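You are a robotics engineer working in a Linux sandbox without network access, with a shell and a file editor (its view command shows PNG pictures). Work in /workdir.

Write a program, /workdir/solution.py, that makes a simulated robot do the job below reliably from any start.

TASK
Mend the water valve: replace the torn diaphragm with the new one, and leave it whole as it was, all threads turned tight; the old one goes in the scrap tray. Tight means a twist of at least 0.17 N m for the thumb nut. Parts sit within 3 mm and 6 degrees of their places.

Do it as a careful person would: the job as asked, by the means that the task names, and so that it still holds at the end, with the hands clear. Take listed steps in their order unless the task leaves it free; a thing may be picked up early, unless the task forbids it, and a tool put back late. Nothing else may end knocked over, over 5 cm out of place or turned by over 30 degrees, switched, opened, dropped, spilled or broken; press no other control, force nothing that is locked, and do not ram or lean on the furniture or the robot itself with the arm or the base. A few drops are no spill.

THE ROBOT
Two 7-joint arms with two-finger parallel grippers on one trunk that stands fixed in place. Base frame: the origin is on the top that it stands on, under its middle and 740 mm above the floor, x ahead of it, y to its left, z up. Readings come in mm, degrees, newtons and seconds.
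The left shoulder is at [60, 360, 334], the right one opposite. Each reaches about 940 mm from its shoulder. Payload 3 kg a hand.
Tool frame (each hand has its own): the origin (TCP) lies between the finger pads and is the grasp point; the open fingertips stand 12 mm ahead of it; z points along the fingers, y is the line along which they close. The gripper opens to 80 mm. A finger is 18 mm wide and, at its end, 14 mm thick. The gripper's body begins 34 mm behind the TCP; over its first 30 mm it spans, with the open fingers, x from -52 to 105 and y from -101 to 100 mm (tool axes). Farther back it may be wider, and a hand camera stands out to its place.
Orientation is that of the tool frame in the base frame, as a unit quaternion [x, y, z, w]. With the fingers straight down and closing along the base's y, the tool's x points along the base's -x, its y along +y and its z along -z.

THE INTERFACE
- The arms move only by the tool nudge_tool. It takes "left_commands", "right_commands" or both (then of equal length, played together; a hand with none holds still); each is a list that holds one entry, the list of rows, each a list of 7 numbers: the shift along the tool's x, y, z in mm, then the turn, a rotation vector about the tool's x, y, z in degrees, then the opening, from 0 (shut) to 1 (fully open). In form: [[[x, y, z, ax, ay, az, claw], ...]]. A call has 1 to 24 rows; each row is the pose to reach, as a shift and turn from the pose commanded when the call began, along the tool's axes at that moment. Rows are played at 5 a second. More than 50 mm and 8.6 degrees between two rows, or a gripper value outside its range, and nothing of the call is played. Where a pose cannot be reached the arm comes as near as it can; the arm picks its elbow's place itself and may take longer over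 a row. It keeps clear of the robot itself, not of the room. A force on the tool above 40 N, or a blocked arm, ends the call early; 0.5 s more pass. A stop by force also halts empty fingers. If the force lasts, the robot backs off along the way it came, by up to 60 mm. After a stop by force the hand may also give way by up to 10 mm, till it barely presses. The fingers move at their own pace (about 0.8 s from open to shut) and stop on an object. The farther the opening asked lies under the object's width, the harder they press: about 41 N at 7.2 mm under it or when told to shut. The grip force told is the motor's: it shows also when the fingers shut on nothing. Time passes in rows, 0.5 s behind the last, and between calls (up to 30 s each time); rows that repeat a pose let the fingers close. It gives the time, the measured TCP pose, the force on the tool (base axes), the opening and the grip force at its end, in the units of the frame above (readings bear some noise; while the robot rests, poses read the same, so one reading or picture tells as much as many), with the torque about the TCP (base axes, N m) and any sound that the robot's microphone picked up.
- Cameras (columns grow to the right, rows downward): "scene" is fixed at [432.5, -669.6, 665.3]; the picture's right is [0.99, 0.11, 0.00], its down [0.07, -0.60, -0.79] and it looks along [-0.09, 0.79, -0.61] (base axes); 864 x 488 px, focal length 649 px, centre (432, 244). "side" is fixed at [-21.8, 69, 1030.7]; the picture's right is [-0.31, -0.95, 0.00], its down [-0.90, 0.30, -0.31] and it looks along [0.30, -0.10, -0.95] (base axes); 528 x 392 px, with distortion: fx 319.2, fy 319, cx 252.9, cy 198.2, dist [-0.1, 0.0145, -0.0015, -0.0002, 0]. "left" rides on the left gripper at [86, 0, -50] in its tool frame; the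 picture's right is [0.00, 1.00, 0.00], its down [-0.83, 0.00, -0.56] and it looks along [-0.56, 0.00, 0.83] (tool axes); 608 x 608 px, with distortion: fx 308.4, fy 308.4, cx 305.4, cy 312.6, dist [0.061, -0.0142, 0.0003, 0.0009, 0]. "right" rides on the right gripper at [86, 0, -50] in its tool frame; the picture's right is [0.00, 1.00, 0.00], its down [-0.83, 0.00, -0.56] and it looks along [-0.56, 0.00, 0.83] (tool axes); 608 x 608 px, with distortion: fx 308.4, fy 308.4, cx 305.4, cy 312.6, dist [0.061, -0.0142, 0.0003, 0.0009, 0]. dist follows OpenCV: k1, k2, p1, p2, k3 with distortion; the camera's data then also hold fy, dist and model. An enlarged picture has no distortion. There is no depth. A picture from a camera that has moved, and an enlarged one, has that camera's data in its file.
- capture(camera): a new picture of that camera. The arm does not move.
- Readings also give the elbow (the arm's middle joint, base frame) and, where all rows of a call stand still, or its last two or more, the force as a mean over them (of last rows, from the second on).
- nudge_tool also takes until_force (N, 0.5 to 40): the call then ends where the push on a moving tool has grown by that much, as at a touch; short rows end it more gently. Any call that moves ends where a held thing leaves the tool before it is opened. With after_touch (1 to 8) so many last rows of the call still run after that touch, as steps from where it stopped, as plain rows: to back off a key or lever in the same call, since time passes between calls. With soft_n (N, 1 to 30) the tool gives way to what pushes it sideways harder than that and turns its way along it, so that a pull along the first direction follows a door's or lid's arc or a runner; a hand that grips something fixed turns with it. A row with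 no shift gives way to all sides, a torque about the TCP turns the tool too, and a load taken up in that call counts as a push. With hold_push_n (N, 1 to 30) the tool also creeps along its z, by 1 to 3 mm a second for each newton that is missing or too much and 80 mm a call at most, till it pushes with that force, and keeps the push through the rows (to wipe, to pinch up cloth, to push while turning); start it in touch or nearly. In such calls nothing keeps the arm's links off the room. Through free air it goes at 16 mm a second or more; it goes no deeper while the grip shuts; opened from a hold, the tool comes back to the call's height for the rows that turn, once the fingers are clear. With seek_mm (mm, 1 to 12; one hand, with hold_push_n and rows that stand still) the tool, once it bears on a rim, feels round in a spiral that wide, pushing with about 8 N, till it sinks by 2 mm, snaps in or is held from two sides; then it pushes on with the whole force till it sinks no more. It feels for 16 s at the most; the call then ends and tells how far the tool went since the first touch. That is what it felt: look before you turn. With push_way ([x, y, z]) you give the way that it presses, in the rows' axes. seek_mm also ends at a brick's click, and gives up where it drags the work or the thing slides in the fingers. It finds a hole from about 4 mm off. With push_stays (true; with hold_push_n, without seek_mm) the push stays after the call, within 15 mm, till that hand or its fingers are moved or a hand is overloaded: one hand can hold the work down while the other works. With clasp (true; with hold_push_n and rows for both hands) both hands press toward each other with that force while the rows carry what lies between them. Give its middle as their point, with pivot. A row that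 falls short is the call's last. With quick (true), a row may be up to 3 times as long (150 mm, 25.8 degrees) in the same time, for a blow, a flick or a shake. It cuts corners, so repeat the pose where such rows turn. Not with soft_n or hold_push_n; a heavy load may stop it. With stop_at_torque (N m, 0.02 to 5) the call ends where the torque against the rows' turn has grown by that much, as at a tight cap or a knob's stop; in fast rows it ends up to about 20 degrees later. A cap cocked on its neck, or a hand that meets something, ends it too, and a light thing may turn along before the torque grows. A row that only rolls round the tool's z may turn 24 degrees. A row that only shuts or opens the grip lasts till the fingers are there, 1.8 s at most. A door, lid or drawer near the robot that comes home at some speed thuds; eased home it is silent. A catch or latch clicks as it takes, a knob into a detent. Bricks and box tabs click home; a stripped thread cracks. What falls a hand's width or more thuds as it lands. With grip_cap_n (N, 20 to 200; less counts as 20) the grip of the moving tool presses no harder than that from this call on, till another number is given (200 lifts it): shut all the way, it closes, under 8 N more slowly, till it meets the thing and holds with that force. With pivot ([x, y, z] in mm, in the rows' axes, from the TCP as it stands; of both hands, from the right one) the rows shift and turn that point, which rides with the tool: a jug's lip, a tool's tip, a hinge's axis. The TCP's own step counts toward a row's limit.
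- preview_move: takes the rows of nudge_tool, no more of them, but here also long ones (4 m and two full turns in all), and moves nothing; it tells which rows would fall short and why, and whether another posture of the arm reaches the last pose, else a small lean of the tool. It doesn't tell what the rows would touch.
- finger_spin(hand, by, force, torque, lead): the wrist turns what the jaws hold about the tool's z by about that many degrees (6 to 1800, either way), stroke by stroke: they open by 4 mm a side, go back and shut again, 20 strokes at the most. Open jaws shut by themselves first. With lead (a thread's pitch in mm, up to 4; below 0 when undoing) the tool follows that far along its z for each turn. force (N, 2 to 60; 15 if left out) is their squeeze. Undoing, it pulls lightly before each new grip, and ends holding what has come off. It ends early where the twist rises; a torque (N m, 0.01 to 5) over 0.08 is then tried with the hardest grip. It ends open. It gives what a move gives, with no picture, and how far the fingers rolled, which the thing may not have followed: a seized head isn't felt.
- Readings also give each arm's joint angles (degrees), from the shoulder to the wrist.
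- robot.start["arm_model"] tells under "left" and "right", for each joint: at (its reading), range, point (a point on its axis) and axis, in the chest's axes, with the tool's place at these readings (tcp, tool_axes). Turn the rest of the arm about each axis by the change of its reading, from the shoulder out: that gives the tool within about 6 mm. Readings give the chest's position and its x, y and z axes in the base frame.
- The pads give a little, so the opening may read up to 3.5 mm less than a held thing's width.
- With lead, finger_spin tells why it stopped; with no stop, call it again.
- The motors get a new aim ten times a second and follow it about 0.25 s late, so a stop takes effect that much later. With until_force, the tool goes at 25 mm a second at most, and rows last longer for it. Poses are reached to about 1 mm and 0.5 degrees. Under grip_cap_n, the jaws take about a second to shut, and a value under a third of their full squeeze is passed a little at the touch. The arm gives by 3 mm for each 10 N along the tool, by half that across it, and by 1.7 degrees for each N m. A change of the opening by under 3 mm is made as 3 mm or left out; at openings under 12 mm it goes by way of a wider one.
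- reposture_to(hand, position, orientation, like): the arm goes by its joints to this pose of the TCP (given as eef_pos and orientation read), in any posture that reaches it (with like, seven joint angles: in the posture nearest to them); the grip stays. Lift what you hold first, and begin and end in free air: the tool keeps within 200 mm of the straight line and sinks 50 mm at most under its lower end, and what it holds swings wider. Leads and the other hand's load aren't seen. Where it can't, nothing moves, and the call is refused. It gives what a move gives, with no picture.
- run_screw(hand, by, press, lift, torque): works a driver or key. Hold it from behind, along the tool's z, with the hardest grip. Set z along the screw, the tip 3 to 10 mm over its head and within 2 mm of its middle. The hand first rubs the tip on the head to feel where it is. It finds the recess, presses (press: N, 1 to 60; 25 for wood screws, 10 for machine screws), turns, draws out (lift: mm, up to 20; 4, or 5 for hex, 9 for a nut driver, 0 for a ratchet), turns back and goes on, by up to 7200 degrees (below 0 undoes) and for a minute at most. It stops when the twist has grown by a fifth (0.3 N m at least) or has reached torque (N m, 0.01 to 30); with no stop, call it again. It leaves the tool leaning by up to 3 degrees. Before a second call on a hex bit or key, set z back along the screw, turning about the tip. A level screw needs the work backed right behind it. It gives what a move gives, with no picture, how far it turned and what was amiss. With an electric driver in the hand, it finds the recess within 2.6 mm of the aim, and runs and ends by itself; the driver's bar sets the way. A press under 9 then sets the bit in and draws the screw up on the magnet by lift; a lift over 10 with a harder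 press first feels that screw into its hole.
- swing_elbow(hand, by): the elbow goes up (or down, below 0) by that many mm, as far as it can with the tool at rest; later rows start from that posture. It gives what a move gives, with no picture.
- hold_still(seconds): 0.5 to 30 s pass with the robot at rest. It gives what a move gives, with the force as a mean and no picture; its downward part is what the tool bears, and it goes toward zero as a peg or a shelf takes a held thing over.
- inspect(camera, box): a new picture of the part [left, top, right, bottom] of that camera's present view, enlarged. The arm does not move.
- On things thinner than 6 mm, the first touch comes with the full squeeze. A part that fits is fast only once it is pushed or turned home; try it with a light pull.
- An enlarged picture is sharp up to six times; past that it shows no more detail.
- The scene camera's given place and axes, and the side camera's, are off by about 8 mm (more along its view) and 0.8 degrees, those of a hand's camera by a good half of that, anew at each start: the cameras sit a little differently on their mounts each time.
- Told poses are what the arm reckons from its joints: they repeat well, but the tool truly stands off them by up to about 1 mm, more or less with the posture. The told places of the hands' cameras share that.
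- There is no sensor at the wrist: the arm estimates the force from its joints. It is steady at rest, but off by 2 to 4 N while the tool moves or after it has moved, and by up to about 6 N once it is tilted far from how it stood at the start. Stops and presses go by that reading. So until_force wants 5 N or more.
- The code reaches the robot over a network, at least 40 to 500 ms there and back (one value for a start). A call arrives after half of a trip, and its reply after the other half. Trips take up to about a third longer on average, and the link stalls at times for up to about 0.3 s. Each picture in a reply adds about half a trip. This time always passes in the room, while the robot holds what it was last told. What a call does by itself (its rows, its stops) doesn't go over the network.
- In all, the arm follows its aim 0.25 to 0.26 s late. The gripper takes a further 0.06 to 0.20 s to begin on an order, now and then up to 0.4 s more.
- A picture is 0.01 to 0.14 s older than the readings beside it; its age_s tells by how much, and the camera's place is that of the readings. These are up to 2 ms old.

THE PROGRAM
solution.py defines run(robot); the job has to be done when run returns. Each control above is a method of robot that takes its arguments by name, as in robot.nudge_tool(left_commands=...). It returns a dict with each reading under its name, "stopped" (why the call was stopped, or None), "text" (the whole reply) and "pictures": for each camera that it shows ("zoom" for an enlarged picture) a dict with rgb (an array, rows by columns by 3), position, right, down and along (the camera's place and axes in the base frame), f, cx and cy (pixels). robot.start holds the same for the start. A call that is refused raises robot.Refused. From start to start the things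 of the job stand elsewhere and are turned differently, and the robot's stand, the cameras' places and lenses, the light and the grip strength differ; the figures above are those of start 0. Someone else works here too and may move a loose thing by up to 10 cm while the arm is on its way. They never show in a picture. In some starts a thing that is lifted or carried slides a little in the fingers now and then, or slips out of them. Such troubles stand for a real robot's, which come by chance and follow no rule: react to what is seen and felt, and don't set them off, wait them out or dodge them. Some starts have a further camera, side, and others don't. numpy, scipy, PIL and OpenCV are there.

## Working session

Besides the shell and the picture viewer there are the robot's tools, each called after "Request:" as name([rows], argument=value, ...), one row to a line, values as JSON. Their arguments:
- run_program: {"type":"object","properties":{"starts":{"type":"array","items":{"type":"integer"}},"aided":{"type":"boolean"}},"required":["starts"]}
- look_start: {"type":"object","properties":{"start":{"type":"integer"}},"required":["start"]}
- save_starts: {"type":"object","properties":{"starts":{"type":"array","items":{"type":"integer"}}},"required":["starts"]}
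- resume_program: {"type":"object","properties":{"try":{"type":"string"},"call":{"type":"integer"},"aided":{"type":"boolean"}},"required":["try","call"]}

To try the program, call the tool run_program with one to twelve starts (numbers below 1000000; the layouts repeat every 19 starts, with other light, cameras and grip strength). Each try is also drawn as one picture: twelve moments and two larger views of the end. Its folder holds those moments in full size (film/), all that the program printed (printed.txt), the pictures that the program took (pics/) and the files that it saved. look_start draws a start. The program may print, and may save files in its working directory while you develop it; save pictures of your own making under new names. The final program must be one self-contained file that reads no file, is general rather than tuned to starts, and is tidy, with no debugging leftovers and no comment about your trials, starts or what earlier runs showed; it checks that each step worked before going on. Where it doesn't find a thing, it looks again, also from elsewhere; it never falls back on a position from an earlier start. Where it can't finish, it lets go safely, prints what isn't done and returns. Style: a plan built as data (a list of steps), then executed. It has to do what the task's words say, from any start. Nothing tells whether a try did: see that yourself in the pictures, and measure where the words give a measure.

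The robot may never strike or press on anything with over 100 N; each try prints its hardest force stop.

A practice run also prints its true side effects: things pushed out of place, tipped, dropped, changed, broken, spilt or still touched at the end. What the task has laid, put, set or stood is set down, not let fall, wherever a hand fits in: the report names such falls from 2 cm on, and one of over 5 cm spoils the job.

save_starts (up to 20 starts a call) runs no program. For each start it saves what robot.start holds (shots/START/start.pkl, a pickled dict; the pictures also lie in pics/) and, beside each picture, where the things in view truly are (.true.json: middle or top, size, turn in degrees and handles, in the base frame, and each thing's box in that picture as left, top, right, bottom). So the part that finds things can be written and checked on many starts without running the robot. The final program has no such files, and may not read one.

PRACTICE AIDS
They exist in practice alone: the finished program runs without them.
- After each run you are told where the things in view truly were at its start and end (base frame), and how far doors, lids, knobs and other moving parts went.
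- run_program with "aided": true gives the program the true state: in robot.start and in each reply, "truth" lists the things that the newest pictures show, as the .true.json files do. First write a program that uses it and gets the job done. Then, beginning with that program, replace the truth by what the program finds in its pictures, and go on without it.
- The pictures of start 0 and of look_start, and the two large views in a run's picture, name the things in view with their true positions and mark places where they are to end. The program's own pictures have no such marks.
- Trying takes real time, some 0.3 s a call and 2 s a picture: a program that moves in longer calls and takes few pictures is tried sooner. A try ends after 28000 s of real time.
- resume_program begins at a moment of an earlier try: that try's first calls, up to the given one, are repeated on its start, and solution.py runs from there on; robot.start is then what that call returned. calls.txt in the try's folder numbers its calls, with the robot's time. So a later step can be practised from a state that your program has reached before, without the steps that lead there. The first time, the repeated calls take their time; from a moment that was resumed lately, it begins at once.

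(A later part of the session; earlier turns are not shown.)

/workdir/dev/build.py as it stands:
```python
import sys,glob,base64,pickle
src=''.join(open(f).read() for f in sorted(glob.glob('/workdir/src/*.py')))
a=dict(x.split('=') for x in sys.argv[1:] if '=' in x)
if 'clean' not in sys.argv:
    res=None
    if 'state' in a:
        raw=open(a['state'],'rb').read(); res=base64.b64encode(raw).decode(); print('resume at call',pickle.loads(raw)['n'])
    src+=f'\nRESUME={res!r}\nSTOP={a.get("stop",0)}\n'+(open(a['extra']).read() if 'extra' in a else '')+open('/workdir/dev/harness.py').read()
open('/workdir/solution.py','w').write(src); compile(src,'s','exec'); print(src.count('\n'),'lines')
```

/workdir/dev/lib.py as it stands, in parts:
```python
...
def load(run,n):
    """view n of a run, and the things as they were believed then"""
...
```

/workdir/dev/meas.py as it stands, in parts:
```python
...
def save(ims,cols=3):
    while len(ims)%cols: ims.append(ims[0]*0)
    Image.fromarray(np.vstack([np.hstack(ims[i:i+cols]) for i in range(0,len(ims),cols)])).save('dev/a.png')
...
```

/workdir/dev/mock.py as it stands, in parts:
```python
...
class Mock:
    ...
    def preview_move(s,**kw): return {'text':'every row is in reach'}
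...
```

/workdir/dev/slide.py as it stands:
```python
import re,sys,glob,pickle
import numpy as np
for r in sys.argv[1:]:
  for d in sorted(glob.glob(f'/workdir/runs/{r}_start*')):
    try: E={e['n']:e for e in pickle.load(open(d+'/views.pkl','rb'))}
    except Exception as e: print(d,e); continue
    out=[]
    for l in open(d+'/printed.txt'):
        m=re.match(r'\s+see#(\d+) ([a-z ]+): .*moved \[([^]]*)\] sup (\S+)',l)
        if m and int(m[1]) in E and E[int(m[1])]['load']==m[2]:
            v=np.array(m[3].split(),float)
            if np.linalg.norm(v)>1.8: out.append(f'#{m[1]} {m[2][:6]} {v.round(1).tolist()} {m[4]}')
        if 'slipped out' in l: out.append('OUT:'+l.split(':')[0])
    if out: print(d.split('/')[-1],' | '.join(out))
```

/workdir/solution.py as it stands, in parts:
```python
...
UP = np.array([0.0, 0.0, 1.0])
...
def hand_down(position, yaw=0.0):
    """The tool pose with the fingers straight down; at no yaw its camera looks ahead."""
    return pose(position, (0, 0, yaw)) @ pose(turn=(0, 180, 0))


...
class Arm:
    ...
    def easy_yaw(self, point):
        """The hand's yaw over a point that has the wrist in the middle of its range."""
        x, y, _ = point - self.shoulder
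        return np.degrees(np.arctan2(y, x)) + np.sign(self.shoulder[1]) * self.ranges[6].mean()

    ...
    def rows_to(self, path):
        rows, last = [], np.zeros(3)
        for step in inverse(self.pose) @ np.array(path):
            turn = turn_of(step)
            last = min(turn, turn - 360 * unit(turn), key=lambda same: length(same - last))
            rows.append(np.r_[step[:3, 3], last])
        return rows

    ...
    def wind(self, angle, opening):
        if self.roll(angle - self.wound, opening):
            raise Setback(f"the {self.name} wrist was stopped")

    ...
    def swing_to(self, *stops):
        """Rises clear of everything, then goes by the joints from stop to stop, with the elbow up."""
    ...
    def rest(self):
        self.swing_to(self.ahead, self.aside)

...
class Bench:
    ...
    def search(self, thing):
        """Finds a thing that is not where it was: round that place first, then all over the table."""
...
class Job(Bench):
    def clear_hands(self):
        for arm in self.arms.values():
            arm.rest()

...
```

Request:
run_program(starts=[115,123,32,6,137,141,145,147,148,149,151,152], aided=false)

```text
start 115: the program ran to its end; ended at 951 s after 516 calls; force stops 0; side effects: none; picture: runs/020_start115/film.png
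truly, at the start (base frame, mm): new diaphragm middle [113.0, 212.0, 8.0], turned -49.0 degrees; push plate middle [280.0, 99.0, 70.0], turned -90.0 degrees; valve cover middle [280.0, 99.0, 65.0], turned -90.0 degrees; thumb nut middle [280.0, 151.0, 67.0], turned -90.0 degrees; thumb nut middle [280.0, 47.0, 66.0], turned -90.0 degrees; cal scrap top [220.0, -168.0, 4.0], turned -115.0 degrees; leaflet middle [589.0, 101.0, 133.0], turned -73.0 degrees; water valve body middle [280.0, 100.0, 35.0], turned -90.0 degrees
truly, at the end (base frame, mm): new diaphragm middle [280.0, 99.0, 50.0], turned 13.0 degrees; push plate middle [279.0, 99.0, 70.0], turned -90.0 degrees; valve cover middle [280.0, 99.0, 65.0], turned -90.0 degrees; thumb nut middle [280.0, 151.0, 67.0], turned 52.0 degrees; thumb nut middle [280.0, 47.0, 66.0], turned -167.0 degrees; torn diaphragm middle [220.0, -168.0, 12.0], turned -85.0 degrees; cal scrap top [220.0, -168.0, 4.0], turned -115.0 degrees

start 123: the program ran to its end; ended at 968 s after 514 calls; force stops 0; side effects: none; picture: runs/020_start123/film.png
truly, at the start (base frame, mm): new diaphragm middle [114.0, 102.0, 8.0], turned 136.0 degrees; push plate middle [280.0, -1.0, 70.0], turned -90.0 degrees; valve cover middle [280.0, -1.0, 65.0], turned -90.0 degrees; thumb nut middle [280.0, 51.0, 67.0], turned -90.0 degrees; thumb nut middle [280.0, -53.0, 66.0], turned -90.0 degrees; cal scrap top [180.0, -189.0, 4.0], turned -112.0 degrees; leaflet middle [541.0, 8.0, 133.0], turned -77.0 degrees; water valve body middle [280.0, 0.0, 35.0], turned -90.0 degrees
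truly, at the end (base frame, mm): new diaphragm middle [280.0, -2.0, 50.0], turned 137.0 degrees; push plate middle [279.0, -3.0, 70.0], turned -90.0 degrees; valve cover middle [280.0, -2.0, 65.0], turned -90.0 degrees; thumb nut middle [280.0, 50.0, 67.0], turned -104.0 degrees; thumb nut middle [280.0, -54.0, 66.0], turned 179.0 degrees; torn diaphragm middle [181.0, -189.0, 12.0], turned -82.0 degrees; cal scrap top [180.0, -189.0, 4.0], turned -112.0 degrees

start 32: the program ran to its end; ended at 1358 s after 903 calls; force stops 0; side effects: none; picture: runs/020_start32/film.png
truly, at the start (base frame, mm): new diaphragm middle [136.0, -42.0, 8.0], turned -135.0 degrees; push plate middle [280.0, -51.0, 70.0], turned -90.0 degrees; valve cover middle [280.0, -51.0, 65.0], turned -90.0 degrees; thumb nut middle [280.0, 1.0, 67.0], turned -90.0 degrees; thumb nut middle [280.0, -103.0, 66.0], turned -90.0 degrees; cal scrap top [324.0, -292.0, 4.0], turned -62.0 degrees; leaflet middle [540.0, 50.0, 133.0], turned -94.0 degrees; scrap tray middle [324.0, -292.0, 11.0], turned -62.0 degrees; water valve body middle [280.0, -50.0, 35.0], turned -90.0 degrees
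truly, at the end (base frame, mm): new diaphragm middle [280.0, -52.0, 50.0], turned 30.0 degrees; push plate middle [280.0, -53.0, 69.0], turned -90.0 degrees; valve cover middle [280.0, -52.0, 65.0], turned -90.0 degrees; thumb nut middle [280.0, 1.0, 67.0], turned -63.0 degrees; thumb nut middle [280.0, -103.0, 66.0], turned -139.0 degrees; torn diaphragm middle [326.0, -293.0, 12.0], turned -91.0 degrees; cal scrap top [325.0, -293.0, 4.0], turned -62.0 degrees

start 6: the program ran to its end; ended at 946 s after 545 calls; force stops 0; side effects: none; picture: runs/020_start6/film.png
truly, at the start (base frame, mm): new diaphragm middle [377.0, 75.0, 8.0], turned 13.0 degrees; valve cover middle [280.0, -101.0, 65.0], turned -90.0 degrees; thumb nut middle [280.0, -49.0, 67.0], turned -90.0 degrees; thumb nut middle [280.0, -153.0, 66.0], turned -90.0 degrees; cal scrap top [347.0, -333.0, 4.0], turned -87.0 degrees; leaflet middle [627.0, -137.0, 133.0], turned -92.0 degrees; scrap tray middle [347.0, -333.0, 11.0], turned -87.0 degrees; water valve body middle [280.0, -100.0, 35.0], turned -90.0 degrees
truly, at the end (base frame, mm): new diaphragm middle [281.0, -100.0, 50.0], turned -168.0 degrees; push plate middle [280.0, -101.0, 70.0], turned -81.0 degrees; valve cover middle [280.0, -101.0, 65.0], turned -91.0 degrees; thumb nut middle [280.0, -49.0, 67.0], turned -17.0 degrees; thumb nut middle [280.0, -153.0, 66.0], turned 89.0 degrees; torn diaphragm middle [348.0, -333.0, 12.0], turned -86.0 degrees; cal scrap top [347.0, -333.0, 4.0], turned -87.0 degrees

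start 137: the program ran to its end; ended at 930 s after 516 calls; force stops 0; side effects: none; picture: runs/020_start137/film.png
truly, at the start (base frame, mm): new diaphragm middle [289.0, 294.0, 8.0], turned -56.0 degrees; valve cover middle [280.0, 99.0, 65.0], turned -90.0 degrees; thumb nut middle [280.0, 151.0, 67.0], turned -90.0 degrees; thumb nut middle [280.0, 47.0, 66.0], turned -90.0 degrees; cal scrap top [168.0, -157.0, 4.0], turned -89.0 degrees; leaflet middle [507.0, 222.0, 133.0], turned -93.0 degrees
truly, at the end (base frame, mm): new diaphragm middle [280.0, 99.0, 50.0], turned -57.0 degrees; push plate middle [280.0, 99.0, 70.0], turned -91.0 degrees; valve cover middle [281.0, 99.0, 65.0], turned -90.0 degrees; thumb nut middle [280.0, 151.0, 67.0], turned -105.0 degrees; thumb nut middle [280.0, 47.0, 66.0], turned -1.0 degrees; torn diaphragm middle [169.0, -157.0, 12.0], turned -89.0 degrees; cal scrap top [168.0, -157.0, 4.0], turned -89.0 degrees

start 141: the program ran to its end; ended at 1235 s after 603 calls; force stops 0; side effects: none; picture: runs/020_start141/film.png
truly, at the start (base frame, mm): new diaphragm middle [327.0, 279.0, 8.0], turned -45.0 degrees; push plate middle [280.0, 99.0, 70.0], turned -90.0 degrees; valve cover middle [280.0, 99.0, 65.0], turned -90.0 degrees; thumb nut middle [280.0, 151.0, 67.0], turned -90.0 degrees; thumb nut middle [280.0, 47.0, 66.0], turned -90.0 degrees; cal scrap top [182.0, -178.0, 4.0], turned -115.0 degrees; leaflet middle [603.0, 23.0, 133.0], turned -96.0 degrees
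truly, at the end (base frame, mm): new diaphragm middle [281.0, 98.0, 50.0], turned -45.0 degrees; push plate middle [280.0, 98.0, 70.0], turned -90.0 degrees; valve cover middle [280.0, 97.0, 65.0], turned -90.0 degrees; thumb nut middle [280.0, 150.0, 67.0], turned -59.0 degrees; thumb nut middle [280.0, 46.0, 66.0], turned -106.0 degrees; torn diaphragm middle [182.0, -178.0, 12.0], turned -89.0 degrees; cal scrap top [182.0, -179.0, 4.0], turned -115.0 degrees

start 145: the program ran to its end; ended at 2812 s after 2181 calls; force stops 0; side effects: none; picture: runs/020_start145/film.png
truly, at the start (base frame, mm): new diaphragm middle [304.0, 180.0, 8.0], turned 120.0 degrees; push plate middle [280.0, -51.0, 70.0], turned -90.0 degrees; valve cover middle [280.0, -51.0, 65.0], turned -90.0 degrees; thumb nut middle [280.0, 1.0, 67.0], turned -90.0 degrees; thumb nut middle [280.0, -103.0, 66.0], turned -90.0 degrees; cal scrap top [213.0, -289.0, 4.0], turned -104.0 degrees; leaflet middle [516.0, -167.0, 133.0], turned -109.0 degrees; scrap tray middle [213.0, -289.0, 11.0], turned -104.0 degrees; water valve body middle [280.0, -50.0, 35.0], turned -90.0 degrees
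truly, at the end (base frame, mm): new diaphragm middle [280.0, -51.0, 50.0], turned 120.0 degrees; push plate middle [280.0, -51.0, 70.0], turned -90.0 degrees; valve cover middle [280.0, -52.0, 65.0], turned -91.0 degrees; thumb nut middle [280.0, 1.0, 67.0], turned 167.0 degrees; thumb nut middle [280.0, -103.0, 66.0], turned 101.0 degrees; torn diaphragm middle [212.0, -288.0, 12.0], turned -43.0 degrees; cal scrap top [213.0, -289.0, 4.0], turned -104.0 degrees

start 147: the program ran to its end; ended at 1129 s after 622 calls; force stops 0; side effects: none; picture: runs/020_start147/film.png
truly, at the start (base frame, mm): new diaphragm middle [282.0, 280.0, 8.0], turned -30.0 degrees; valve cover middle [280.0, -1.0, 65.0], turned -90.0 degrees; thumb nut middle [280.0, 51.0, 67.0], turned -90.0 degrees; thumb nut middle [280.0, -53.0, 66.0], turned -90.0 degrees; cal scrap top [262.0, -253.0, 4.0], turned -67.0 degrees; leaflet middle [551.0, -55.0, 133.0], turned -102.0 degrees; scrap tray middle [262.0, -253.0, 11.0], turned -67.0 degrees
truly, at the end (base frame, mm): new diaphragm middle [280.0, -1.0, 50.0], turned -16.0 degrees; push plate middle [280.0, -1.0, 70.0], turned -90.0 degrees; valve cover middle [280.0, 0.0, 65.0], turned -90.0 degrees; thumb nut middle [280.0, 51.0, 67.0], turned -108.0 degrees; thumb nut middle [280.0, -53.0, 66.0], turned -111.0 degrees; torn diaphragm middle [263.0, -252.0, 12.0], turned -94.0 degrees; cal scrap top [262.0, -253.0, 4.0], turned -67.0 degrees

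start 148: the program ran to its end; ended at 1047 s after 516 calls; force stops 0; side effects: none; picture: runs/020_start148/film.png
truly, at the start (base frame, mm): new diaphragm middle [359.0, 115.0, 8.0], turned 126.0 degrees; push plate middle [280.0, -51.0, 70.0], turned -90.0 degrees; valve cover middle [280.0, -51.0, 65.0], turned -90.0 degrees; thumb nut middle [280.0, 1.0, 67.0], turned -90.0 degrees; thumb nut middle [280.0, -103.0, 66.0], turned -90.0 degrees; cal scrap top [332.0, -261.0, 4.0], turned -77.0 degrees; leaflet middle [554.0, -113.0, 133.0], turned -85.0 degrees; scrap tray middle [332.0, -261.0, 11.0], turned -77.0 degrees; water valve body middle [280.0, -50.0, 35.0], turned -90.0 degrees
truly, at the end (base frame, mm): new diaphragm middle [281.0, -50.0, 50.0], turned -53.0 degrees; push plate middle [280.0, -50.0, 70.0], turned -91.0 degrees; valve cover middle [280.0, -50.0, 65.0], turned -90.0 degrees; thumb nut middle [280.0, 1.0, 67.0], turned 165.0 degrees; thumb nut middle [280.0, -103.0, 66.0], turned 80.0 degrees; torn diaphragm middle [333.0, -261.0, 12.0], turned -93.0 degrees; cal scrap top [332.0, -261.0, 4.0], turned -77.0 degrees

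start 149: the program ran to its end; ended at 1196 s after 663 calls; force stops 0; side effects: none; picture: runs/020_start149/film.png
truly, at the start (base frame, mm): new diaphragm middle [271.0, 179.0, 8.0], turned -108.0 degrees; push plate middle [280.0, -1.0, 70.0], turned -90.0 degrees; valve cover middle [280.0, -1.0, 65.0], turned -90.0 degrees; thumb nut middle [280.0, 51.0, 67.0], turned -90.0 degrees; thumb nut middle [280.0, -53.0, 66.0], turned -90.0 degrees; cal scrap top [378.0, -268.0, 4.0], turned -106.0 degrees; leaflet middle [590.0, 104.0, 133.0], turned -97.0 degrees; scrap tray middle [378.0, -268.0, 11.0], turned -106.0 degrees
truly, at the end (base frame, mm): new diaphragm middle [279.0, -1.0, 50.0], turned -108.0 degrees; push plate middle [280.0, -1.0, 70.0], turned -90.0 degrees; valve cover middle [280.0, 0.0, 65.0], turned -90.0 degrees; thumb nut middle [280.0, 51.0, 67.0], turned 105.0 degrees; thumb nut middle [280.0, -53.0, 66.0], turned 75.0 degrees; torn diaphragm middle [379.0, -267.0, 12.0], turned -87.0 degrees; cal scrap top [378.0, -268.0, 4.0], turned -106.0 degrees

start 151: the program ran to its end; ended at 2312 s after 2745 calls; force stops 1, the hardest at 40 N; side effects: none; picture: runs/020_start151/film.png
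truly, at the start (base frame, mm): new diaphragm middle [241.0, 277.0, 8.0], turned 133.0 degrees; push plate middle [280.0, -1.0, 70.0], turned -90.0 degrees; valve cover middle [280.0, -1.0, 65.0], turned -90.0 degrees; thumb nut middle [280.0, 51.0, 67.0], turned -90.0 degrees; thumb nut middle [280.0, -53.0, 66.0], turned -90.0 degrees; cal scrap top [235.0, -288.0, 4.0], turned -84.0 degrees; leaflet middle [483.0, -76.0, 133.0], turned -99.0 degrees; water valve body middle [280.0, 0.0, 35.0], turned -90.0 degrees
truly, at the end (base frame, mm): new diaphragm middle [280.0, -1.0, 50.0], turned 132.0 degrees; push plate middle [280.0, -2.0, 70.0], turned -90.0 degrees; valve cover middle [280.0, -2.0, 65.0], turned -91.0 degrees; thumb nut middle [280.0, 50.0, 67.0], turned 142.0 degrees; thumb nut middle [280.0, -53.0, 66.0], turned 75.0 degrees; torn diaphragm middle [236.0, -289.0, 12.0], turned 6.0 degrees; cal scrap top [236.0, -289.0, 4.0], turned -84.0 degrees

start 152: the program ran to its end; ended at 911 s after 552 calls; force stops 0; side effects: none; picture: runs/020_start152/film.png
truly, at the start (base frame, mm): new diaphragm middle [151.0, 239.0, 8.0], turned 88.0 degrees; push plate middle [230.0, 49.0, 70.0], turned -90.0 degrees; valve cover middle [230.0, 49.0, 65.0], turned -90.0 degrees; thumb nut middle [230.0, 101.0, 67.0], turned -90.0 degrees; thumb nut middle [230.0, -3.0, 66.0], turned -90.0 degrees; cal scrap top [247.0, -142.0, 4.0], turned -85.0 degrees; leaflet middle [501.0, 68.0, 133.0], turned -79.0 degrees
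truly, at the end (base frame, mm): new diaphragm middle [230.0, 49.0, 50.0], turned 117.0 degrees; push plate middle [230.0, 50.0, 70.0], turned -90.0 degrees; valve cover middle [230.0, 51.0, 65.0], turned -90.0 degrees; thumb nut middle [231.0, 102.0, 66.0], turned 54.0 degrees; thumb nut middle [230.0, -2.0, 67.0], turned -115.0 degrees; torn diaphragm middle [246.0, -141.0, 12.0], turned -85.0 degrees; cal scrap top [247.0, -142.0, 4.0], turned -85.0 degrees
```

```bash
cd /workdir; ls runs/020_start151 | tr '\n' ' ' | cut -c1-200; echo; dev/ev 020 '*' 150 | sed -E 's/ truth None//'; python dev/slide.py 020 | cut -c1-500
```

```text
calls.txt film film.png pics printed.txt solution.py state0.pkl state1.pkl state10.pkl state11.pkl state12.pkl state13.pkl state14.pkl state15.pkl state16.pkl state17.pkl state18.pkl state19.pkl state

--- 020_start115
The valve is mended.
END call 516 t 951.3 wall 1336
--- 020_start123
The valve is mended.
END call 514 t 967.8 wall 1319
--- 020_start137
The valve is mended.
END call 516 t 929.8 wall 1300
--- 020_start141
fit second nut: the second nut slipped out of the fingers
SCAN second nut|[410, 413, 416]|[314, 160, 20]|130| -> [395 155 14] tilt 180 merit 0.83 (24s)
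SCAN second nut|[446, 449, 452]|[404, -253, 20]|130| -> [ 399 -245 11] tilt 75 merit 0.80 (35s)
fit second nut: the second nut does not stand upright yet
SCAN second nut|[479, 482, 485]|[410, -220, 20]|130| -> [ 414 -216 14] tilt 0 merit 0.84 (18s)
The valve is mended.
END call 603 t 1234.7 wall 1569
--- 020_start145
scrap torn diaphragm: the torn diaphragm has to be gripped anew
scrap torn diaphragm: the torn diaphragm has to be gripped anew
scrap torn diaphragm: the torn diaphragm has to be gripped anew
scrap torn diaphragm: the torn diaphragm has to be gripped anew
scrap torn diaphragm: the torn diaphragm has to be gripped anew
scrap torn diaphragm: the torn diaphragm has to be gripped anew
scrap torn diaphragm: the torn diaphragm has to be gripped anew
scrap torn diaphragm: the torn diaphragm has to be gripped anew
scrap torn diaphragm: the torn diaphragm has to be gripped anew
scrap torn diaphragm: the torn diaphragm has to be gripped anew
scrap torn diaphragm: the torn diaphragm has to be gripped anew
scrap torn diaphragm: the torn diaphragm has to be gripped anew
scrap torn diaphragm: the torn diaphragm has to be gripped anew
scrap torn diaphragm: the torn diaphragm has to be gripped anew
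SCAN torn diaphragm|[1852, 1855, 1862]|[212, -289, 20]|130| -> [ 213 -289 13] tilt 0 merit 0.85 (31s)
The valve is mended.
END call 2181 t 2811.7 wall 3710
--- 020_start147
unscrew first nut: the first nut is still on its thread
fit new diaphragm: the new diaphragm is not where it was
SCAN new diaphragm|[270, 273, 279]|[280, 282, 20]|130| -> [189 286 8] tilt 0 merit 0.83 (21s)
The valve is mended.
END call 622 t 1129.2 wall 1455
--- 020_start148
The valve is mended.
END call 516 t 1046.9 wall 1392
--- 020_start149
set aside cover: the cover slipped out of the fingers
SCAN cover|[170, 173, 176]|[329, -9, 20]|130| -> [296 -3 84] tilt 39 merit 0.92 (36s)
fit cover: the cover slipped out of the fingers
SCAN cover|[337, 340, 343]|[401, -36, 20]|130| -> [400 -36 19] tilt 0 merit 0.87 (12s)
fit second nut: the second nut is not where it was
SCAN second nut|[479, 482, 485]|[375, 60, 20]|130| -> [433 120 11] tilt 76 merit 0.82 (22s)
SCAN second nut|[512, 515, 518]|[361, 168, 20]|130| -> [361 171 12] tilt 91 merit 0.81 (34s)
fit second nut: the second nut does not stand upright yet
The valve is mended.
END call 663 t 1195.7 wall 1577
--- 020_start151
scrap torn diaphragm: the torn diaphragm has to be gripped anew
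scrap torn diaphragm: the torn diaphragm has to be gripped anew
scrap torn diaphragm: the torn diaphragm has to be gripped anew
scrap torn diaphragm: the torn diaphragm has to be gripped anew
scrap torn diaphragm: the torn diaphragm has to be gripped anew
scrap torn diaphragm: the torn diaphragm has to be gripped anew
scrap torn diaphragm: the torn diaphragm has to be gripped anew
scrap torn diaphragm: the torn diaphragm has to be gripped anew
scrap torn diaphragm: the torn diaphragm has to be gripped anew
tighten first nut: the first nut is not tight yet
tighten first nut: the first nut was caught
tighten first nut: the first nut was caught
tighten first nut: the first nut is not tight yet
tighten first nut: the first nut was caught
tighten first nut: the first nut is not tight yet
tighten first nut: the first nut was caught
The valve is mended.
END call 2745 t 2311.7 wall 3531
--- 020_start152
The valve is mended.
END call 552 t 911.1 wall 1302
--- 020_start32
set aside first nut: the first nut slipped out of the fingers
SCAN first nut|[106, 109, 112]|[280, -181, 20]|130| -> [ 148 -258 16] tilt 152 merit 0.32 (21s)
SCAN first nut|[120, 123, 130]|[148, -258, 16]|25| -> [ 142 -259 14] tilt 180 merit 0.63 (27s)
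SCAN first nut|[365, 368, 371]|[392, 435, 20]|130| -> [395 436 10] tilt 75 merit 0.82 (24s)
set aside first nut: the first nut does not stand upright yet
fit second nut: the second nut slipped out of the fingers
SCAN second nut|[726, 729, 732]|[283, 46, 20]|130| -> [248 -46 14] tilt 0 merit 0.20 (18s)
SCAN second nut|[736, 739, 742]|[330, 0, 20]|130| -> [321 -43 14] tilt 0 merit 0.13 (23s)
SCAN second nut|[746, 749, 752]|[130, 0, 20]|130| -> [241 -43 14] tilt 0 merit 0.15 (23s)
SCAN second nut|[758, 761, 764]|[330, 200, 20]|130| -> [304 229 11] tilt 77 merit 0.83 (29s)
The valve is mended.
END call 903 t 1357.8 wall 1806
--- 020_start6
fit first nut: the first nut is not where it was
SCAN first nut|[306, 309, 312]|[376, -156, 20]|130| -> [ 377 -235 11] tilt 75 merit 0.82 (29s)
SCAN first nut|[336, 339, 342]|[374, -203, 20]|130| -> [ 377 -203 14] tilt 0 merit 0.86 (12s)
The valve is mended.
END call 545 t 946 wall 1366
020_start141 OUT:fit second nut
020_start145 #1799 torn d [-1.5, 0.0, -2.7] 0.71
020_start147 #95 first  [-1.4, -0.9, -0.8] 0.85 | #176 second [0.2, 2.2, -1.4] 0.87 | #324 new di [0.1, -0.1, -3.7] 0.82
020_start149 OUT:set aside cover | OUT:fit cover | #495 second [4.4, -3.7, -2.6] 0.39 | #495 second [4.8, -4.2, -3.1] 0.34
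020_start32 OUT:set aside first nut | OUT:fit second nut
020_start6 #326 first  [0.2, 0.4, -2.8] 0.80
```

```bash
cd /workdir && grep 'STEP 1[12]' runs/020_start{145,151}/printed.txt; a=$(grep 'STEP 11' runs/020_start145/printed.txt | sed -E 's/.*call ([0-9]+).*/\1/'); dev/pv 020_start145 $((a+12)) $((a+150)) 150 | head -30; echo ...; dev/pv 020_start145 1795 1900 170 | head -50
```

```text
runs/020_start145/printed.txt:== STEP 11 scrap torn diaphragm call 188 t 463.4 wall 630
runs/020_start145/printed.txt:== STEP 12 fit new diaphragm call 1862 t 2093.0 wall 2805
runs/020_start151/printed.txt:== STEP 11 scrap torn diaphragm call 197 t 421.2 wall 573
runs/020_start151/printed.txt:== STEP 12 fit new diaphragm call 2301 t 1521.7 wall 2499
 #200 l -> [280.6 -49.9 60.0] yaw -179.7 lean 0.6 w 10.6 q [56 19 5 143 -4 18 -116]
 gauge#201 0.84
 #202 l {'until_force': 15} -> [280.8 -50.1 67.5] yaw -179.7 lean 0.6 w 10.6 q [55 18 6 143 -4 19 -116]
 see#203 torn diaphragm: [280.28 -50.52 49.8 ] [-0.86 0.03 0.92] moved [-0.44 -0.24 0.19] sup 0.82 view 0.79
   [8x the arm would meet the robot's body; no clear posture reaches the last]
   [84x the arm would meet the other arm; no clear posture reaches the last po]
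 see#296 torn diaphragm: [280.28 -50.38 49.7 ] [-0.45 0.02 0.37] moved [-0. 0.14 -0.11] sup 0.80 view 0.78
 #298 l -> [395.1 138.4 68.2] yaw -14.0 lean 0.4 w 10.6 q [66 13 -27 154 24 15 2]
 #299 l -> [399.0 155.8 68.0] yaw 0.5 lean 0.6 w 10.6 q [70 13 -33 155 26 15 13]
 #300 l {'until_force': 6} -> [399.4 155.5 18.5] yaw 0.5 lean 0.6 w 10.6 q [56 23 -15 151 43 8 0] row 22  the force on the tool changed
 #301 l -> [399.4 155.5 18.5] yaw 0.5 lean 0.6 w 21.4 q [56 23 -15 151 43 8 0]
 #302 l -> [399.2 155.7 57.7] yaw 0.3 lean 0.6 w 21.4 q [66 15 -28 154 31 13 9]
 see#303 torn diaphragm: [399.46 155.52 0.47] [ 0.08 -0.05 -179.51] moved [-0.49 -0.08 0.47] sup 0.92 view 1.00
scrap torn diaphragm: the torn diaphragm has to be gripped anew
 #306 l -> [399.6 155.9 58.7] yaw 0.6 lean 0.2 w 21.4 q [66 15 -28 154 30 14 9]
 see#307 torn diaphragm: [399.48 155.55 0.42] [ 0.07 -0.06 -179.51] moved [0.02 0.02 0.42] sup 0.93 view 1.00
 #308 l -> [399.6 155.9 58.7] yaw 0.6 lean 0.2 w 25.4 q [66 15 -28 154 30 14 9]
 #309 l -> [398.9 155.2 48.9] yaw 0.6 lean 0.3 w 25.4 q [63 17 -25 154 34 13 7]
 #310 l {'until_force': 10} -> [399.1 155.5 17.8] yaw 0.5 lean 0.3 w 25.4 q [56 23 -16 151 41 10 1]
 #311 l -> [400.5 156.3 19.0] yaw 0.6 lean 0.5 w 25.4 q [56 23 -16 151 42 9 0]
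 #312 l -> [399.7 155.1 18.8] yaw 0.6 lean 0.3 w 25.4 q [57 23 -17 151 41 10 1]
 #313 l -> [399.3 155.6 18.2] yaw 0.6 lean 0.3 w 25.4 q [55 23 -15 151 42 9 0]
 #314 l -> [399.2 155.5 18.1] yaw 0.6 lean 0.3 w 10.6 q [55 23 -15 151 42 9 0]
 gauge#315 0.84
 #316 l {'until_force': 15} -> [398.6 155.7 57.8] yaw 0.6 lean 0.3 w 10.6 q [65 15 -27 154 30 14 10]
 see#317 torn diaphragm: [399.17 155.53 39.94] [ 0.03 -0.45 -178.9 ] moved [ 0.29 -0.21 -0.18] sup 0.84 view 0.78
   [21x the arm would meet the other arm; no clear posture reaches the last po]
...
 #1795 l -> [396.8 157.6 23.0] yaw 135.5 lean 28.3 w 25.4 q [35 22 -2 144 158 15 12]
 #1796 l -> [396.8 157.8 22.9] yaw 135.5 lean 28.3 w 10.2 q [35 22 -2 144 158 15 12]
 gauge#1797 0.85
 #1798 l {'until_force': 15} -> [396.8 157.8 63.5] yaw 135.5 lean 28.3 w 10.2 q [33 14 2 146 153 9 17]
 see#1799 torn diaphragm: [398.41 155.85 38.53] [ 4.39 -2.81 179.72] moved [-1.46 0.02 -2.67] sup 0.71 view 0.76
   [2x the arm would meet the robot's body; no clear posture reaches the last]
   [30x the arm would meet the other arm; no clear posture reaches the last po]
 #1833 l -> [242.2 -283.0 87.6] yaw 8.6 lean 35.9 w 10.2 q [55 44 14 95 34 52 52]
 #1834 l -> [218.0 -289.1 78.8] yaw 1.7 lean 31.8 w 10.2 q [60 47 12 89 25 58 55]
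 see#1835 scrap tray: [ 212.85 -288.64 0.04] [-0. -0. 76.76] moved [-1.08 0.11 0.04] sup 0.97 view 0.79
 #1836 l -> [216.8 -288.8 68.8] yaw 2.0 lean 31.3 w 10.2 q [60 47 12 90 26 56 55]
 #1837 l {'until_force': 6} -> [216.5 -288.4 27.1] yaw 2.0 lean 31.9 w 10.2 q [60 52 13 88 26 53 53] row 20  the force on the tool changed
 #1838 l -> [216.5 -287.7 27.5] yaw 2.0 lean 31.9 w 21.1 q [60 52 13 88 26 53 53]
 #1839 l -> [237.6 -286.1 61.2] yaw 2.0 lean 31.9 w 21.1 q [58 49 12 88 25 57 53]
 see#1840 torn diaphragm: [ 211.86 -288.83 -0.31] [-0.01 0.01 46.88] moved [-0.58 -0.09 -0.31] sup 0.49 view 1.00
   [8x the arm would meet the other arm; no clear posture reaches the last po]
 #1851 l -> [239.8 -174.7 258.7] yaw -21.9 lean 0.4 w 21.1 q [65 8 7 120 -1 52 51]
 #1854 l -> [225.1 -231.4 229.3] yaw -121.8 lean 0.2 w 21.1 q [57 18 19 111 -7 52 -43]
   [4x the arm would meet the other arm; no clear posture reaches the last po]
 #1861 l -> [240.6 -173.4 258.1] yaw 138.2 lean 0.2 w 21.1 q [41 8 31 121 -5 52 -147]
 see#1862 torn diaphragm: [ 211.94 -290.23 0.2 ] [-0. 0.01 0. ] moved [-0.49 -1.49 0.2 ] sup 0.51 view 1.00
 see#1862 torn diaphragm: [280.34 -49.8 42.46] [-1.01 0.05 0.49] moved [0. 0. 0.] sup 0.00 view 0.00
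SCAN torn diaphragm|[1852 1855 1862]|[212.0 -289.0 20.0]|130| -> [ 213. -289. 13.] tilt 0
== STEP 12 fit new diaphragm call 1862 t 2093.0 wall 2805
 #1864 l -> [279.3 -0.3 345.8] yaw -103.6 lean 0.3 w 21.1 q [34 -24 22 140 10 63 -53]
 #1865 repos l -> [450.2 410.8 345.4] yaw -37.7 lean 0.5 w 21.1 q [-6 -28 -1 144 0 63 -45] 
 #1866 repos l -> [119.6 730.3 345.1] yaw 35.6 lean 0.2 w 21.1 q [-81 -31 0 147 0 64 -45] 
 #1867 repos r -> [449.5 -409.5 345.3] yaw 37.6 lean 0.3 w 79.9 q [-7 -28 0 145 0 64 -45] 
 #1868 repos r -> [279.5 0.2 344.9] yaw 103.4 lean 0.2 w 79.9 q [59 -23 0 140 0 62 -45] 
 #1870 r -> [303.4 178.7 57.3] yaw -179.7 lean 0.5 w 79.9 q [60 33 5 117 -5 30 -111]
 see#1871 new diaphragm: [304.63 179.57 0.38] [-0.02 0.05 -0. ] moved [ 0.43 -0.03 0.38] sup 0.96 view 1.00
 #1872 r -> [303.4 178.6 57.4] yaw -179.8 lean 0.4 w 25.4 q [60 33 5 117 -5 30 -111]
 #1873 r -> [304.3 179.7 48.3] yaw 179.8 lean 0.2 w 25.4 q [61 34 5 117 -6 29 -110]
 #1874 r {'until_force': 10} -> [305.2 179.5 18.9] yaw -179.8 lean 0.1 w 25.4 q [61 38 4 116 -6 27 -110]
 #1875 r -> [305.1 179.3 17.8] yaw 179.7 lean 0.1 w 25.4 q [61 38 4 116 -6 26 -110]
 #1876 r -> [304.2 179.9 18.8] yaw -179.7 lean 0.1 w 25.4 q [61 38 4 116 -6 27 -110]
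 #1877 r -> [305.0 180 18.3] yaw 179.9 lean 0.3 w 25.4 q [60 38 5 115 -6 27 -110]
 #1878 r -> [304.6 179.7 18.0] yaw 179.9 lean 0.3 w 25.4 q [60 38 5 115 -6 27 -110]
 #1879 r -> [304.2 179.1 18.0] yaw 179.9 lean 0.4 w 10.6 q [61 38 4 116 -7 26 -110]
 gauge#1880 0.85
 #1881 r {'until_force': 15} -> [304.4 179.2 58.1] yaw 179.9 lean 0.4 w 10.6 q [61 33 4 117 -5 30 -111]
 #1883 r -> [280.1 -50.1 77.6] yaw -179.7 lean 0.6 w 10.6 q [48 7 6 159 -5 15 -122]
 see#1884 valve body*: [280.42 -49.75 46.64] [-0.99 0.05 0.04] moved [ 0.08 -0.02 0.18] sup 0.80 view 0.84
 see#1885 new diaphragm: [281.1 -50.63 59.37] [-0.22 0.73 1.73] moved [ 0.68 -0.79 -0.61] sup 0.75 view 0.79
 #1886 r -> [279.9 -49.3 67.1] yaw -179.5 lean 1.4 w 10.6 q [49 9 4 158 -9 13 -118]
 #1887 r -> [278.6 -48.6 68.0] yaw -179.5 lean 2.0 w 10.6 q [49 9 4 158 -9 14 -118]
 #1888 r -> [279.5 -48.3 68.3] yaw -179.5 lean 1.4 w 10.6 q [49 9 4 158 -9 13 -118]
 #1889 r -> [279.0 -49.9 67.8] yaw -179.5 lean 1.4 w 10.6 q [49 9 4 158 -9 13 -118]
 see#1890 valve body*: [280.62 -49.83 46.62] [-1.03 0.05 0.05] moved [ 0.2 -0.08 -0.02] sup 0.78 view 0.85
 see#1891 new diaphragm: [280.44 -50.08 50.19] [-1.45 -0.19 0.54] moved [0.18 0.53 0.6 ] sup 0.82 view 0.76
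```

```bash
cd /workdir && a=$(grep 'STEP 11' runs/020_start145/printed.txt | sed -E 's/.*call ([0-9]+).*/\1/'); awk -v a=$a '/preview/{n=substr($1,2)+0; if(n>a && n<a+60) print}' runs/020_start145/printed.txt | sed -E 's/ +#([0-9]+) preview left hand would fall short: row [0-9]+//; s/the arm would meet//; s/; another posture.*//' | tr '\n' ' ' | cut -c1-2500; echo; for r in 018_start37 018_start56; do a=$(grep 'STEP 11' runs/$r/printed.txt | sed -E 's/.*call ([0-9]+).*/\1/'); b=$(grep 'STEP 12' runs/$r/printed.txt | sed -E 's/.*call ([0-9]+).*/\1/'); awk -v a=$((b-9)) -v b=$((b+3)) '/^   #/{n=substr($1,2)+0; if(n>a && n<b) print}' runs/$r/printed.txt | sed -E 's/ t[0-9.]+ nudge//; s/ n[0-9]+ \[[^]]*\]//; s/ w .* q / q /; s/ joints allow a turn about the tool.s z of//' | cut -c1-200; done
```

```text
, 15, 17, 18, 20 (row 14:  the other arm; short by 22.0 mm and 1.0 degrees; no clear posture reaches the last pose from here; it does with the tool turned by [-14.0, -4.0, 0.0] degrees about the base axes) , 15, 16, 17, 18, 19, 20 (row 14:  the other arm; short by 5.0 mm and 0.0 degrees; no clear posture reaches the last pose from here; it does with the tool turned by [-14.0, -4.0, 0.0] degrees about the base axes) , 14, 15, 16, 17, 18, 19, 20 (row 13:  the other arm; short by 3.0 mm and 0.0 degrees; no clear posture reaches the last pose from here; it does with the tool turned by [-14.0, -4.0, 0.0] degrees about the base axes) , 15, 16, 17, 18, 19, 20 (row 14:  the other arm; short by 5.0 mm and 0.0 degrees; no clear posture reaches the last pose from here; it does with the tool turned by [-14.0, -4.0, 0.0] degrees about the base axes) , 15, 16, 17, 18, 19, 20 (row 14:  the other arm; short by 20.0 mm and 1.0 degrees; no clear posture reaches the last pose from here; it does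 with the tool turned by [-15.0, 4.0, 0.0] degrees about the base axes) , 13, 14, 15, 16, 17, 18 (row 12:  the other arm; short by 5.0 mm and 0.0 degrees; no clear posture reaches the last pose from here; it does with the tool turned by [-15.0, 4.0, 0.0] degrees about the base axes) , 15, 16, 17, 18, 19, 20 (row 14:  the other arm; short by 21.0 mm and 1.0 degrees; no clear posture reaches the last pose from here; it does with the tool turned by [-15.0, 4.0, 0.0] degrees about the base axes) , 13, 14, 15, 16, 17, 18 (row 12:  the other arm; short by 5.0 mm and 0.0 degrees; no clear posture reaches the last pose from here; it does with the tool turned by [-15.0, 4.0, 0.0] degrees about the base axes) , 15, 16, 17, 18, 19, 20, 21 (row 14:  the robot's body; short by 10.0 mm and 7.0 degrees; no clear posture reaches the last pose from here; it does with the tool turned by [-15.0, 4.0, 0.0] degrees about the base axes) , 19, 20, 21, 22, 23 (row 18:  the other arm; short by 25.0 mm and 1.0 degrees; no clear posture reaches the last pose from here; it does with the tool turned by [-15.0, 4.0, 0.0] degrees about the base axes) , 16, 17, 18, 19, 20, 21, 22 (row 15:  the robot's body; short by 18.0 mm and 12.0 degrees; no clear posture reaches the last pose from here; it does with the tool turned by [-15.0, 4.0, 0.0] degrees about the base axes) , 20, 21, 22, 23, 24 (row 19:  the other arm; short by 25.0 mm and 1.0 degrees; no clear posture reaches the last pose from here; it does with the tool

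   #214 l  -> [235.6, -287.0, 73.5] yaw -173.5 lean 0.3 q [80, 41, -5, 98, 5, 40, -102]  left: [0.0, -10.0]
   #216 l  -> [236.3, -288.4, 61.1] yaw -174.0 lean 0.4 q [79, 43, -4, 98, 5, 40, -102]  left: [40.0, -30.0]
   #217 l {'until_force': 6} -> [236.0, -288.1, 21.9] yaw -173.5 lean 0.3 q [78, 47, -4, 96, 4, 36, -101] stopped in row 19 (left hand): the force on the tool changed left: [40.0, -70.0]
   #218 l {'grip_cap_n': 200} -> [236.0, -288.0, 21.8] yaw -173.5 lean 0.3 q [78, 47, -4, 96, 4, 36, -101]  left: [40.0, -70.0]
   #219 l  -> [235.8, -287.8, 61.5] yaw -173.5 lean 0.3 q [78, 42, -4, 98, 4, 40, -101]  left: [40.0, -40.0]
   #222 l  -> [281.7, -1.1, 347.5] yaw -103.5 lean 0.2 q [70, -22, -10, 139, -4, 63, -41]  left: [210.0, -170.0]
   #210 l  -> [235.7, -286.6, 72.7] yaw -174.2 lean 0.2 q [77, 41, -2, 98, 3, 40, -101]  left: [40.0, -10.0]
   #212 l  -> [235.4, -288.8, 62.9] yaw -174.2 lean 0.3 q [77, 42, -2, 98, 3, 40, -101]  left: [40.0, -40.0]
   #213 l {'until_force': 6} -> [235.3, -288.6, 23.2] yaw -174.8 lean 0.5 q [76, 47, -2, 96, 2, 37, -101] stopped in row 19 (left hand): the force on the tool changed left: [40.0, -70.0]
   #214 l {'grip_cap_n': 200} -> [234.7, -287.8, 23.1] yaw -174.8 lean 0.5 q [76, 47, -2, 96, 2, 37, -101]  left: [40.0, -70.0]
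   #215 l  -> [234.9, -287.5, 63.5] yaw -174.8 lean 0.5 q [76, 42, -1, 98, 1, 40, -100]  left: [0.0, -40.0]
   #218 l  -> [279.0, 1.3, 344.0] yaw -103.1 lean 0.2 q [69, -23, -10, 140, -4, 62, -41]  left: [210.0, -170.0]
```

```bash
cd /workdir && python - <<'E'
from PIL import Image
import glob
ims=[]
for s in (145,151,6,137,148,152):
    im=Image.open(f'runs/020_start{s}/film.png'); 
    a=im.crop((0,618,640,980)).resize((425,240)); b=im.crop((760,600,1160,1000)).resize((240,240))
    c=Image.new('RGB',(665,240)); c.paste(a,(0,0)); c.paste(b,(425,0)); ims.append(c)
W=Image.new('RGB',(1330,720))
for i,c in enumerate(ims): W.paste(c,(665*(i%2),240*(i//2)))
W.save('dev/a.png')
E
python - <<'E'
import pickle
s=pickle.load(open('/workdir/shots/0/start.pkl','rb'))
for h in ('left','right'): print(h,s['arm_model'][h]['range'],s['arm_model'][h]['axis'][0])
E
```

```text
left [[-164.0, 164.0], [-99.0, 99.0], [-164.0, 164.0], [6.0, 174.0], [-164.0, 164.0], [-33.0, 179.0], [-209.0, 119.0]] [0.0, 0.0, -1.0]
right [[-164.0, 164.0], [-99.0, 99.0], [-164.0, 164.0], [6.0, 174.0], [-164.0, 164.0], [-33.0, 179.0], [-209.0, 119.0]] [0.0, 0.0, 1.0]
```

View /workdir/dev/a.png

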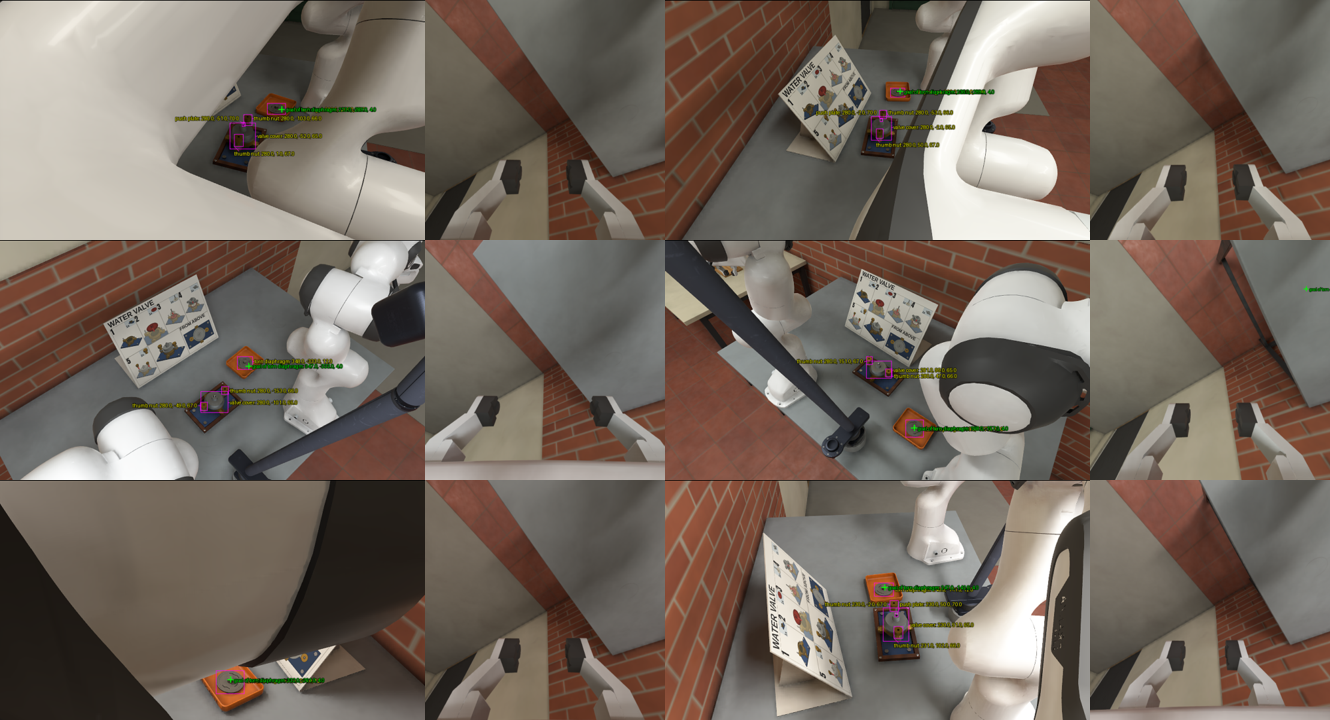

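```bash
cd /workdir && python dev/build.py clean && cat >> solution.py <<'E'

def run(robot):
    import re
    job = Job(robot); job.clear_hands()
    for a, b in (("left", "right"), ("right", "left")):
        arm, idle = job.arms[a], job.arms[b]
        s = np.sign(idle.shoulder[1])
        arm.swing_to(arm.ahead, arm.hub)
        arm.wind(0, 30)
        for d, r, z in ((81, 375, 345), (90, 520, 345), (110, 450, 345), (135, 375, 345), (135, 500, 345), (150, 500, 345)):
            place = idle.shoulder * (1, 1, 0) + (r * np.cos(np.radians(d)), s * r * np.sin(np.radians(d)), z)
            idle.swing_to(hand_down(place, idle.easy_yaw(place)))
            print(a, 'idle at', d, r, z, np.round(idle.joints).tolist())
            if d == 135 and r == 500: robot.capture(camera=b)
            for yawk in (0, 1):
                out = []
                for th in (10, 25, 45, 70):
                    way = np.array([np.cos(np.radians(th)), -s * np.sin(np.radians(th)), 0]); o = []
                    for h in (23, 73, 130):
                        end = idle.shoulder * (1, 1, 0) + way * 180
                        yaw = (180, arm.easy_yaw(end))[yawk]
                        D = np.arange(290, 79, -10)
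                        path = [hand_down((280, 0, 150), yaw)] + [hand_down(idle.shoulder * (1, 1, 0) + way * k + h * UP, yaw) for k in D]
                        rows = [[*map(float, row), 0.3] for row in arm.rows_to(path)]
                        t = robot.preview_move(**{a + "_commands": [rows]})["text"]
                        m = re.search(r'\(row (\d+): ([^;]*)', t)
                        o.append(f"{D[int(m[1]) - 2] + 10}{m[2].split()[-1][0]}" if m else 'all')
                    out.append(f'{th}:' + '/'.join(o))
                print('   ', ('y180', 'easy')[yawk], *out)
        idle.swing_to(idle.aside)
        arm.rest()
E
```

```text
1684 lines
```

Request:
run_program(starts=[12], aided=true)

```text
start 12: the program ran to its end; ended at 91 s after 319 calls; force stops 0; side effects: none; picture: runs/021_start12/film.png
truly, at the start (base frame, mm): new diaphragm middle [304.0, 180.0, 8.0], turned 120.0 degrees; push plate middle [280.0, -51.0, 70.0], turned -90.0 degrees; valve cover middle [280.0, -51.0, 65.0], turned -90.0 degrees; thumb nut middle [280.0, 1.0, 67.0], turned -90.0 degrees; thumb nut middle [280.0, -103.0, 66.0], turned -90.0 degrees; cal scrap top [213.0, -289.0, 4.0], turned -104.0 degrees; leaflet middle [516.0, -167.0, 133.0], turned -109.0 degrees
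truly, at the end (base frame, mm): new diaphragm middle [304.0, 180.0, 8.0], turned 120.0 degrees; push plate middle [280.0, -51.0, 70.0], turned -90.0 degrees; valve cover middle [280.0, -51.0, 65.0], turned -90.0 degrees; thumb nut middle [280.0, 1.0, 67.0], turned -90.0 degrees; thumb nut middle [280.0, -103.0, 66.0], turned -90.0 degrees; cal scrap top [213.0, -289.0, 4.0], turned -104.0 degrees
0 10:170a/190a/200a 25:160a/180a/190a 45:180b/180b/170a 70:210b/210b/170a
    easy 10:180b/190a/200a 25:160a/180a/190a 45:160b/160a/170a 70:160b/160b/130a
left idle at 110 450 345 [-106.0, -17.0, -4.0, 135.0, -1.0, 62.0, -44.0]
    y180 10:160a/200a/190a 25:160b/170a/170a 45:180b/180b/140a 70:210b/210b/170a
    easy 10:180b/190a/190a 25:160b/170a/170a 45:160b/160b/140a 70:160b/160b/130a
left idle at 135 375 345 [-131.0, -32.0, -4.0, 148.0, -2.0, 64.0, -43.0]
    y180 10:160b/160a/170a 25:160a/160a/170a 45:180b/180b/160a 70:210b/210b/180a
    easy 10:180a/180b/170a 25:160b/160b/170a 45:160b/160b/160a 70:160b/160b/140a
left idle at 135 500 345 [-128.0, -9.0, -6.0, 126.0, -1.0, 62.0, -44.0]
    y180 10:160b/160b/160a 25:160a/160a/140a 45:180b/180b/140b 70:210b/210b/180a
    easy 10:180a/180b/160a 25:160b/160b/150a 45:160b/160b/130a 70:160b/160b/140a
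left idle at 150 500 345 [-145.0, -9.0, -5.0, 126.0, -1.0, 62.0, -44.0]
    y180 10:160b/160b/140a 25:170a/160b/130a 45:180b/180b/150a 70:210b/210b/180a
    easy 10:190a/180a/150a 25:160a/170a/140b 45:160b/160b/150a 70:160b/160b/150a
right idle at 81 375 345 [-81.0, -31.0, 0.0, 147.0, 0.0, 64.0, -45.0]
    y180 10:170a/190a/230a 25:170a/190a/200a 45:180b/180a/180a 70:200b/200b/170a
    easy 10:180b/190a/230a 25:170a/190a/210a 45:160b/180a/180a 70:160b/160b/160a
right idle at 90 520 345 [-84.0, -5.0, -6.0, 123.0, -0.0, 63.0, -45.0]
    y180 10:170a/190a/200a 25:160a/180a/190a 45:180b/170b/170a 70:200b/200b/170a
    easy 10:180b/190a/200a 25:160a/180a/190a 45:160b/160a/170a 70:160b/160b/130a
right idle at 110 450 345 [-107.0, -17.0, -3.0, 135.0, -1.0, 62.0, -44.0]
    y180 10:160a/180a/190a 25:160b/160a/170a 45:180b/170b/140a 70:200b/200b/170a
    easy 10:180b/180a/190a 25:160b/160a/170a 45:160b/160b/140a 70:160b/160b/130a
right idle at 135 375 345 [-131.0, -32.0, -4.0, 148.0, -2.0, 64.0, -43.0]
    y180 10:160b/160a/160a 25:160a/160a/160a 45:180b/170b/160a 70:200b/200b/170a
    easy 10:180a/180b/160a 25:160b/160b/160a 45:160b/160b/160a 70:160b/160b/140a
right idle at 135 500 345 [-128.0, -9.0, -6.0, 126.0, -1.0, 62.0, -44.0]
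    y180 10:160b/160b/160a 25:160a/160a/140a 45:180b/170b/140b 70:200b/200b/170a
    easy 10:180a/180b/160a 25:160b/160b/150a 45:160b/160b/130a 70:160b/160b/140a
right idle at 150 500 345 [-145.0, -9.0, -5.0, 127.0, -1.0, 62.0, -45.0]
    y180 10:160b/160b/140a 25:170a/160b/130a 45:180b/170b/150a 70:200b/200b/180a
    easy 10:190a/180a/150a 25:160b/170a/140b 45:160b/160b/150a 70:160b/160b/150a
```

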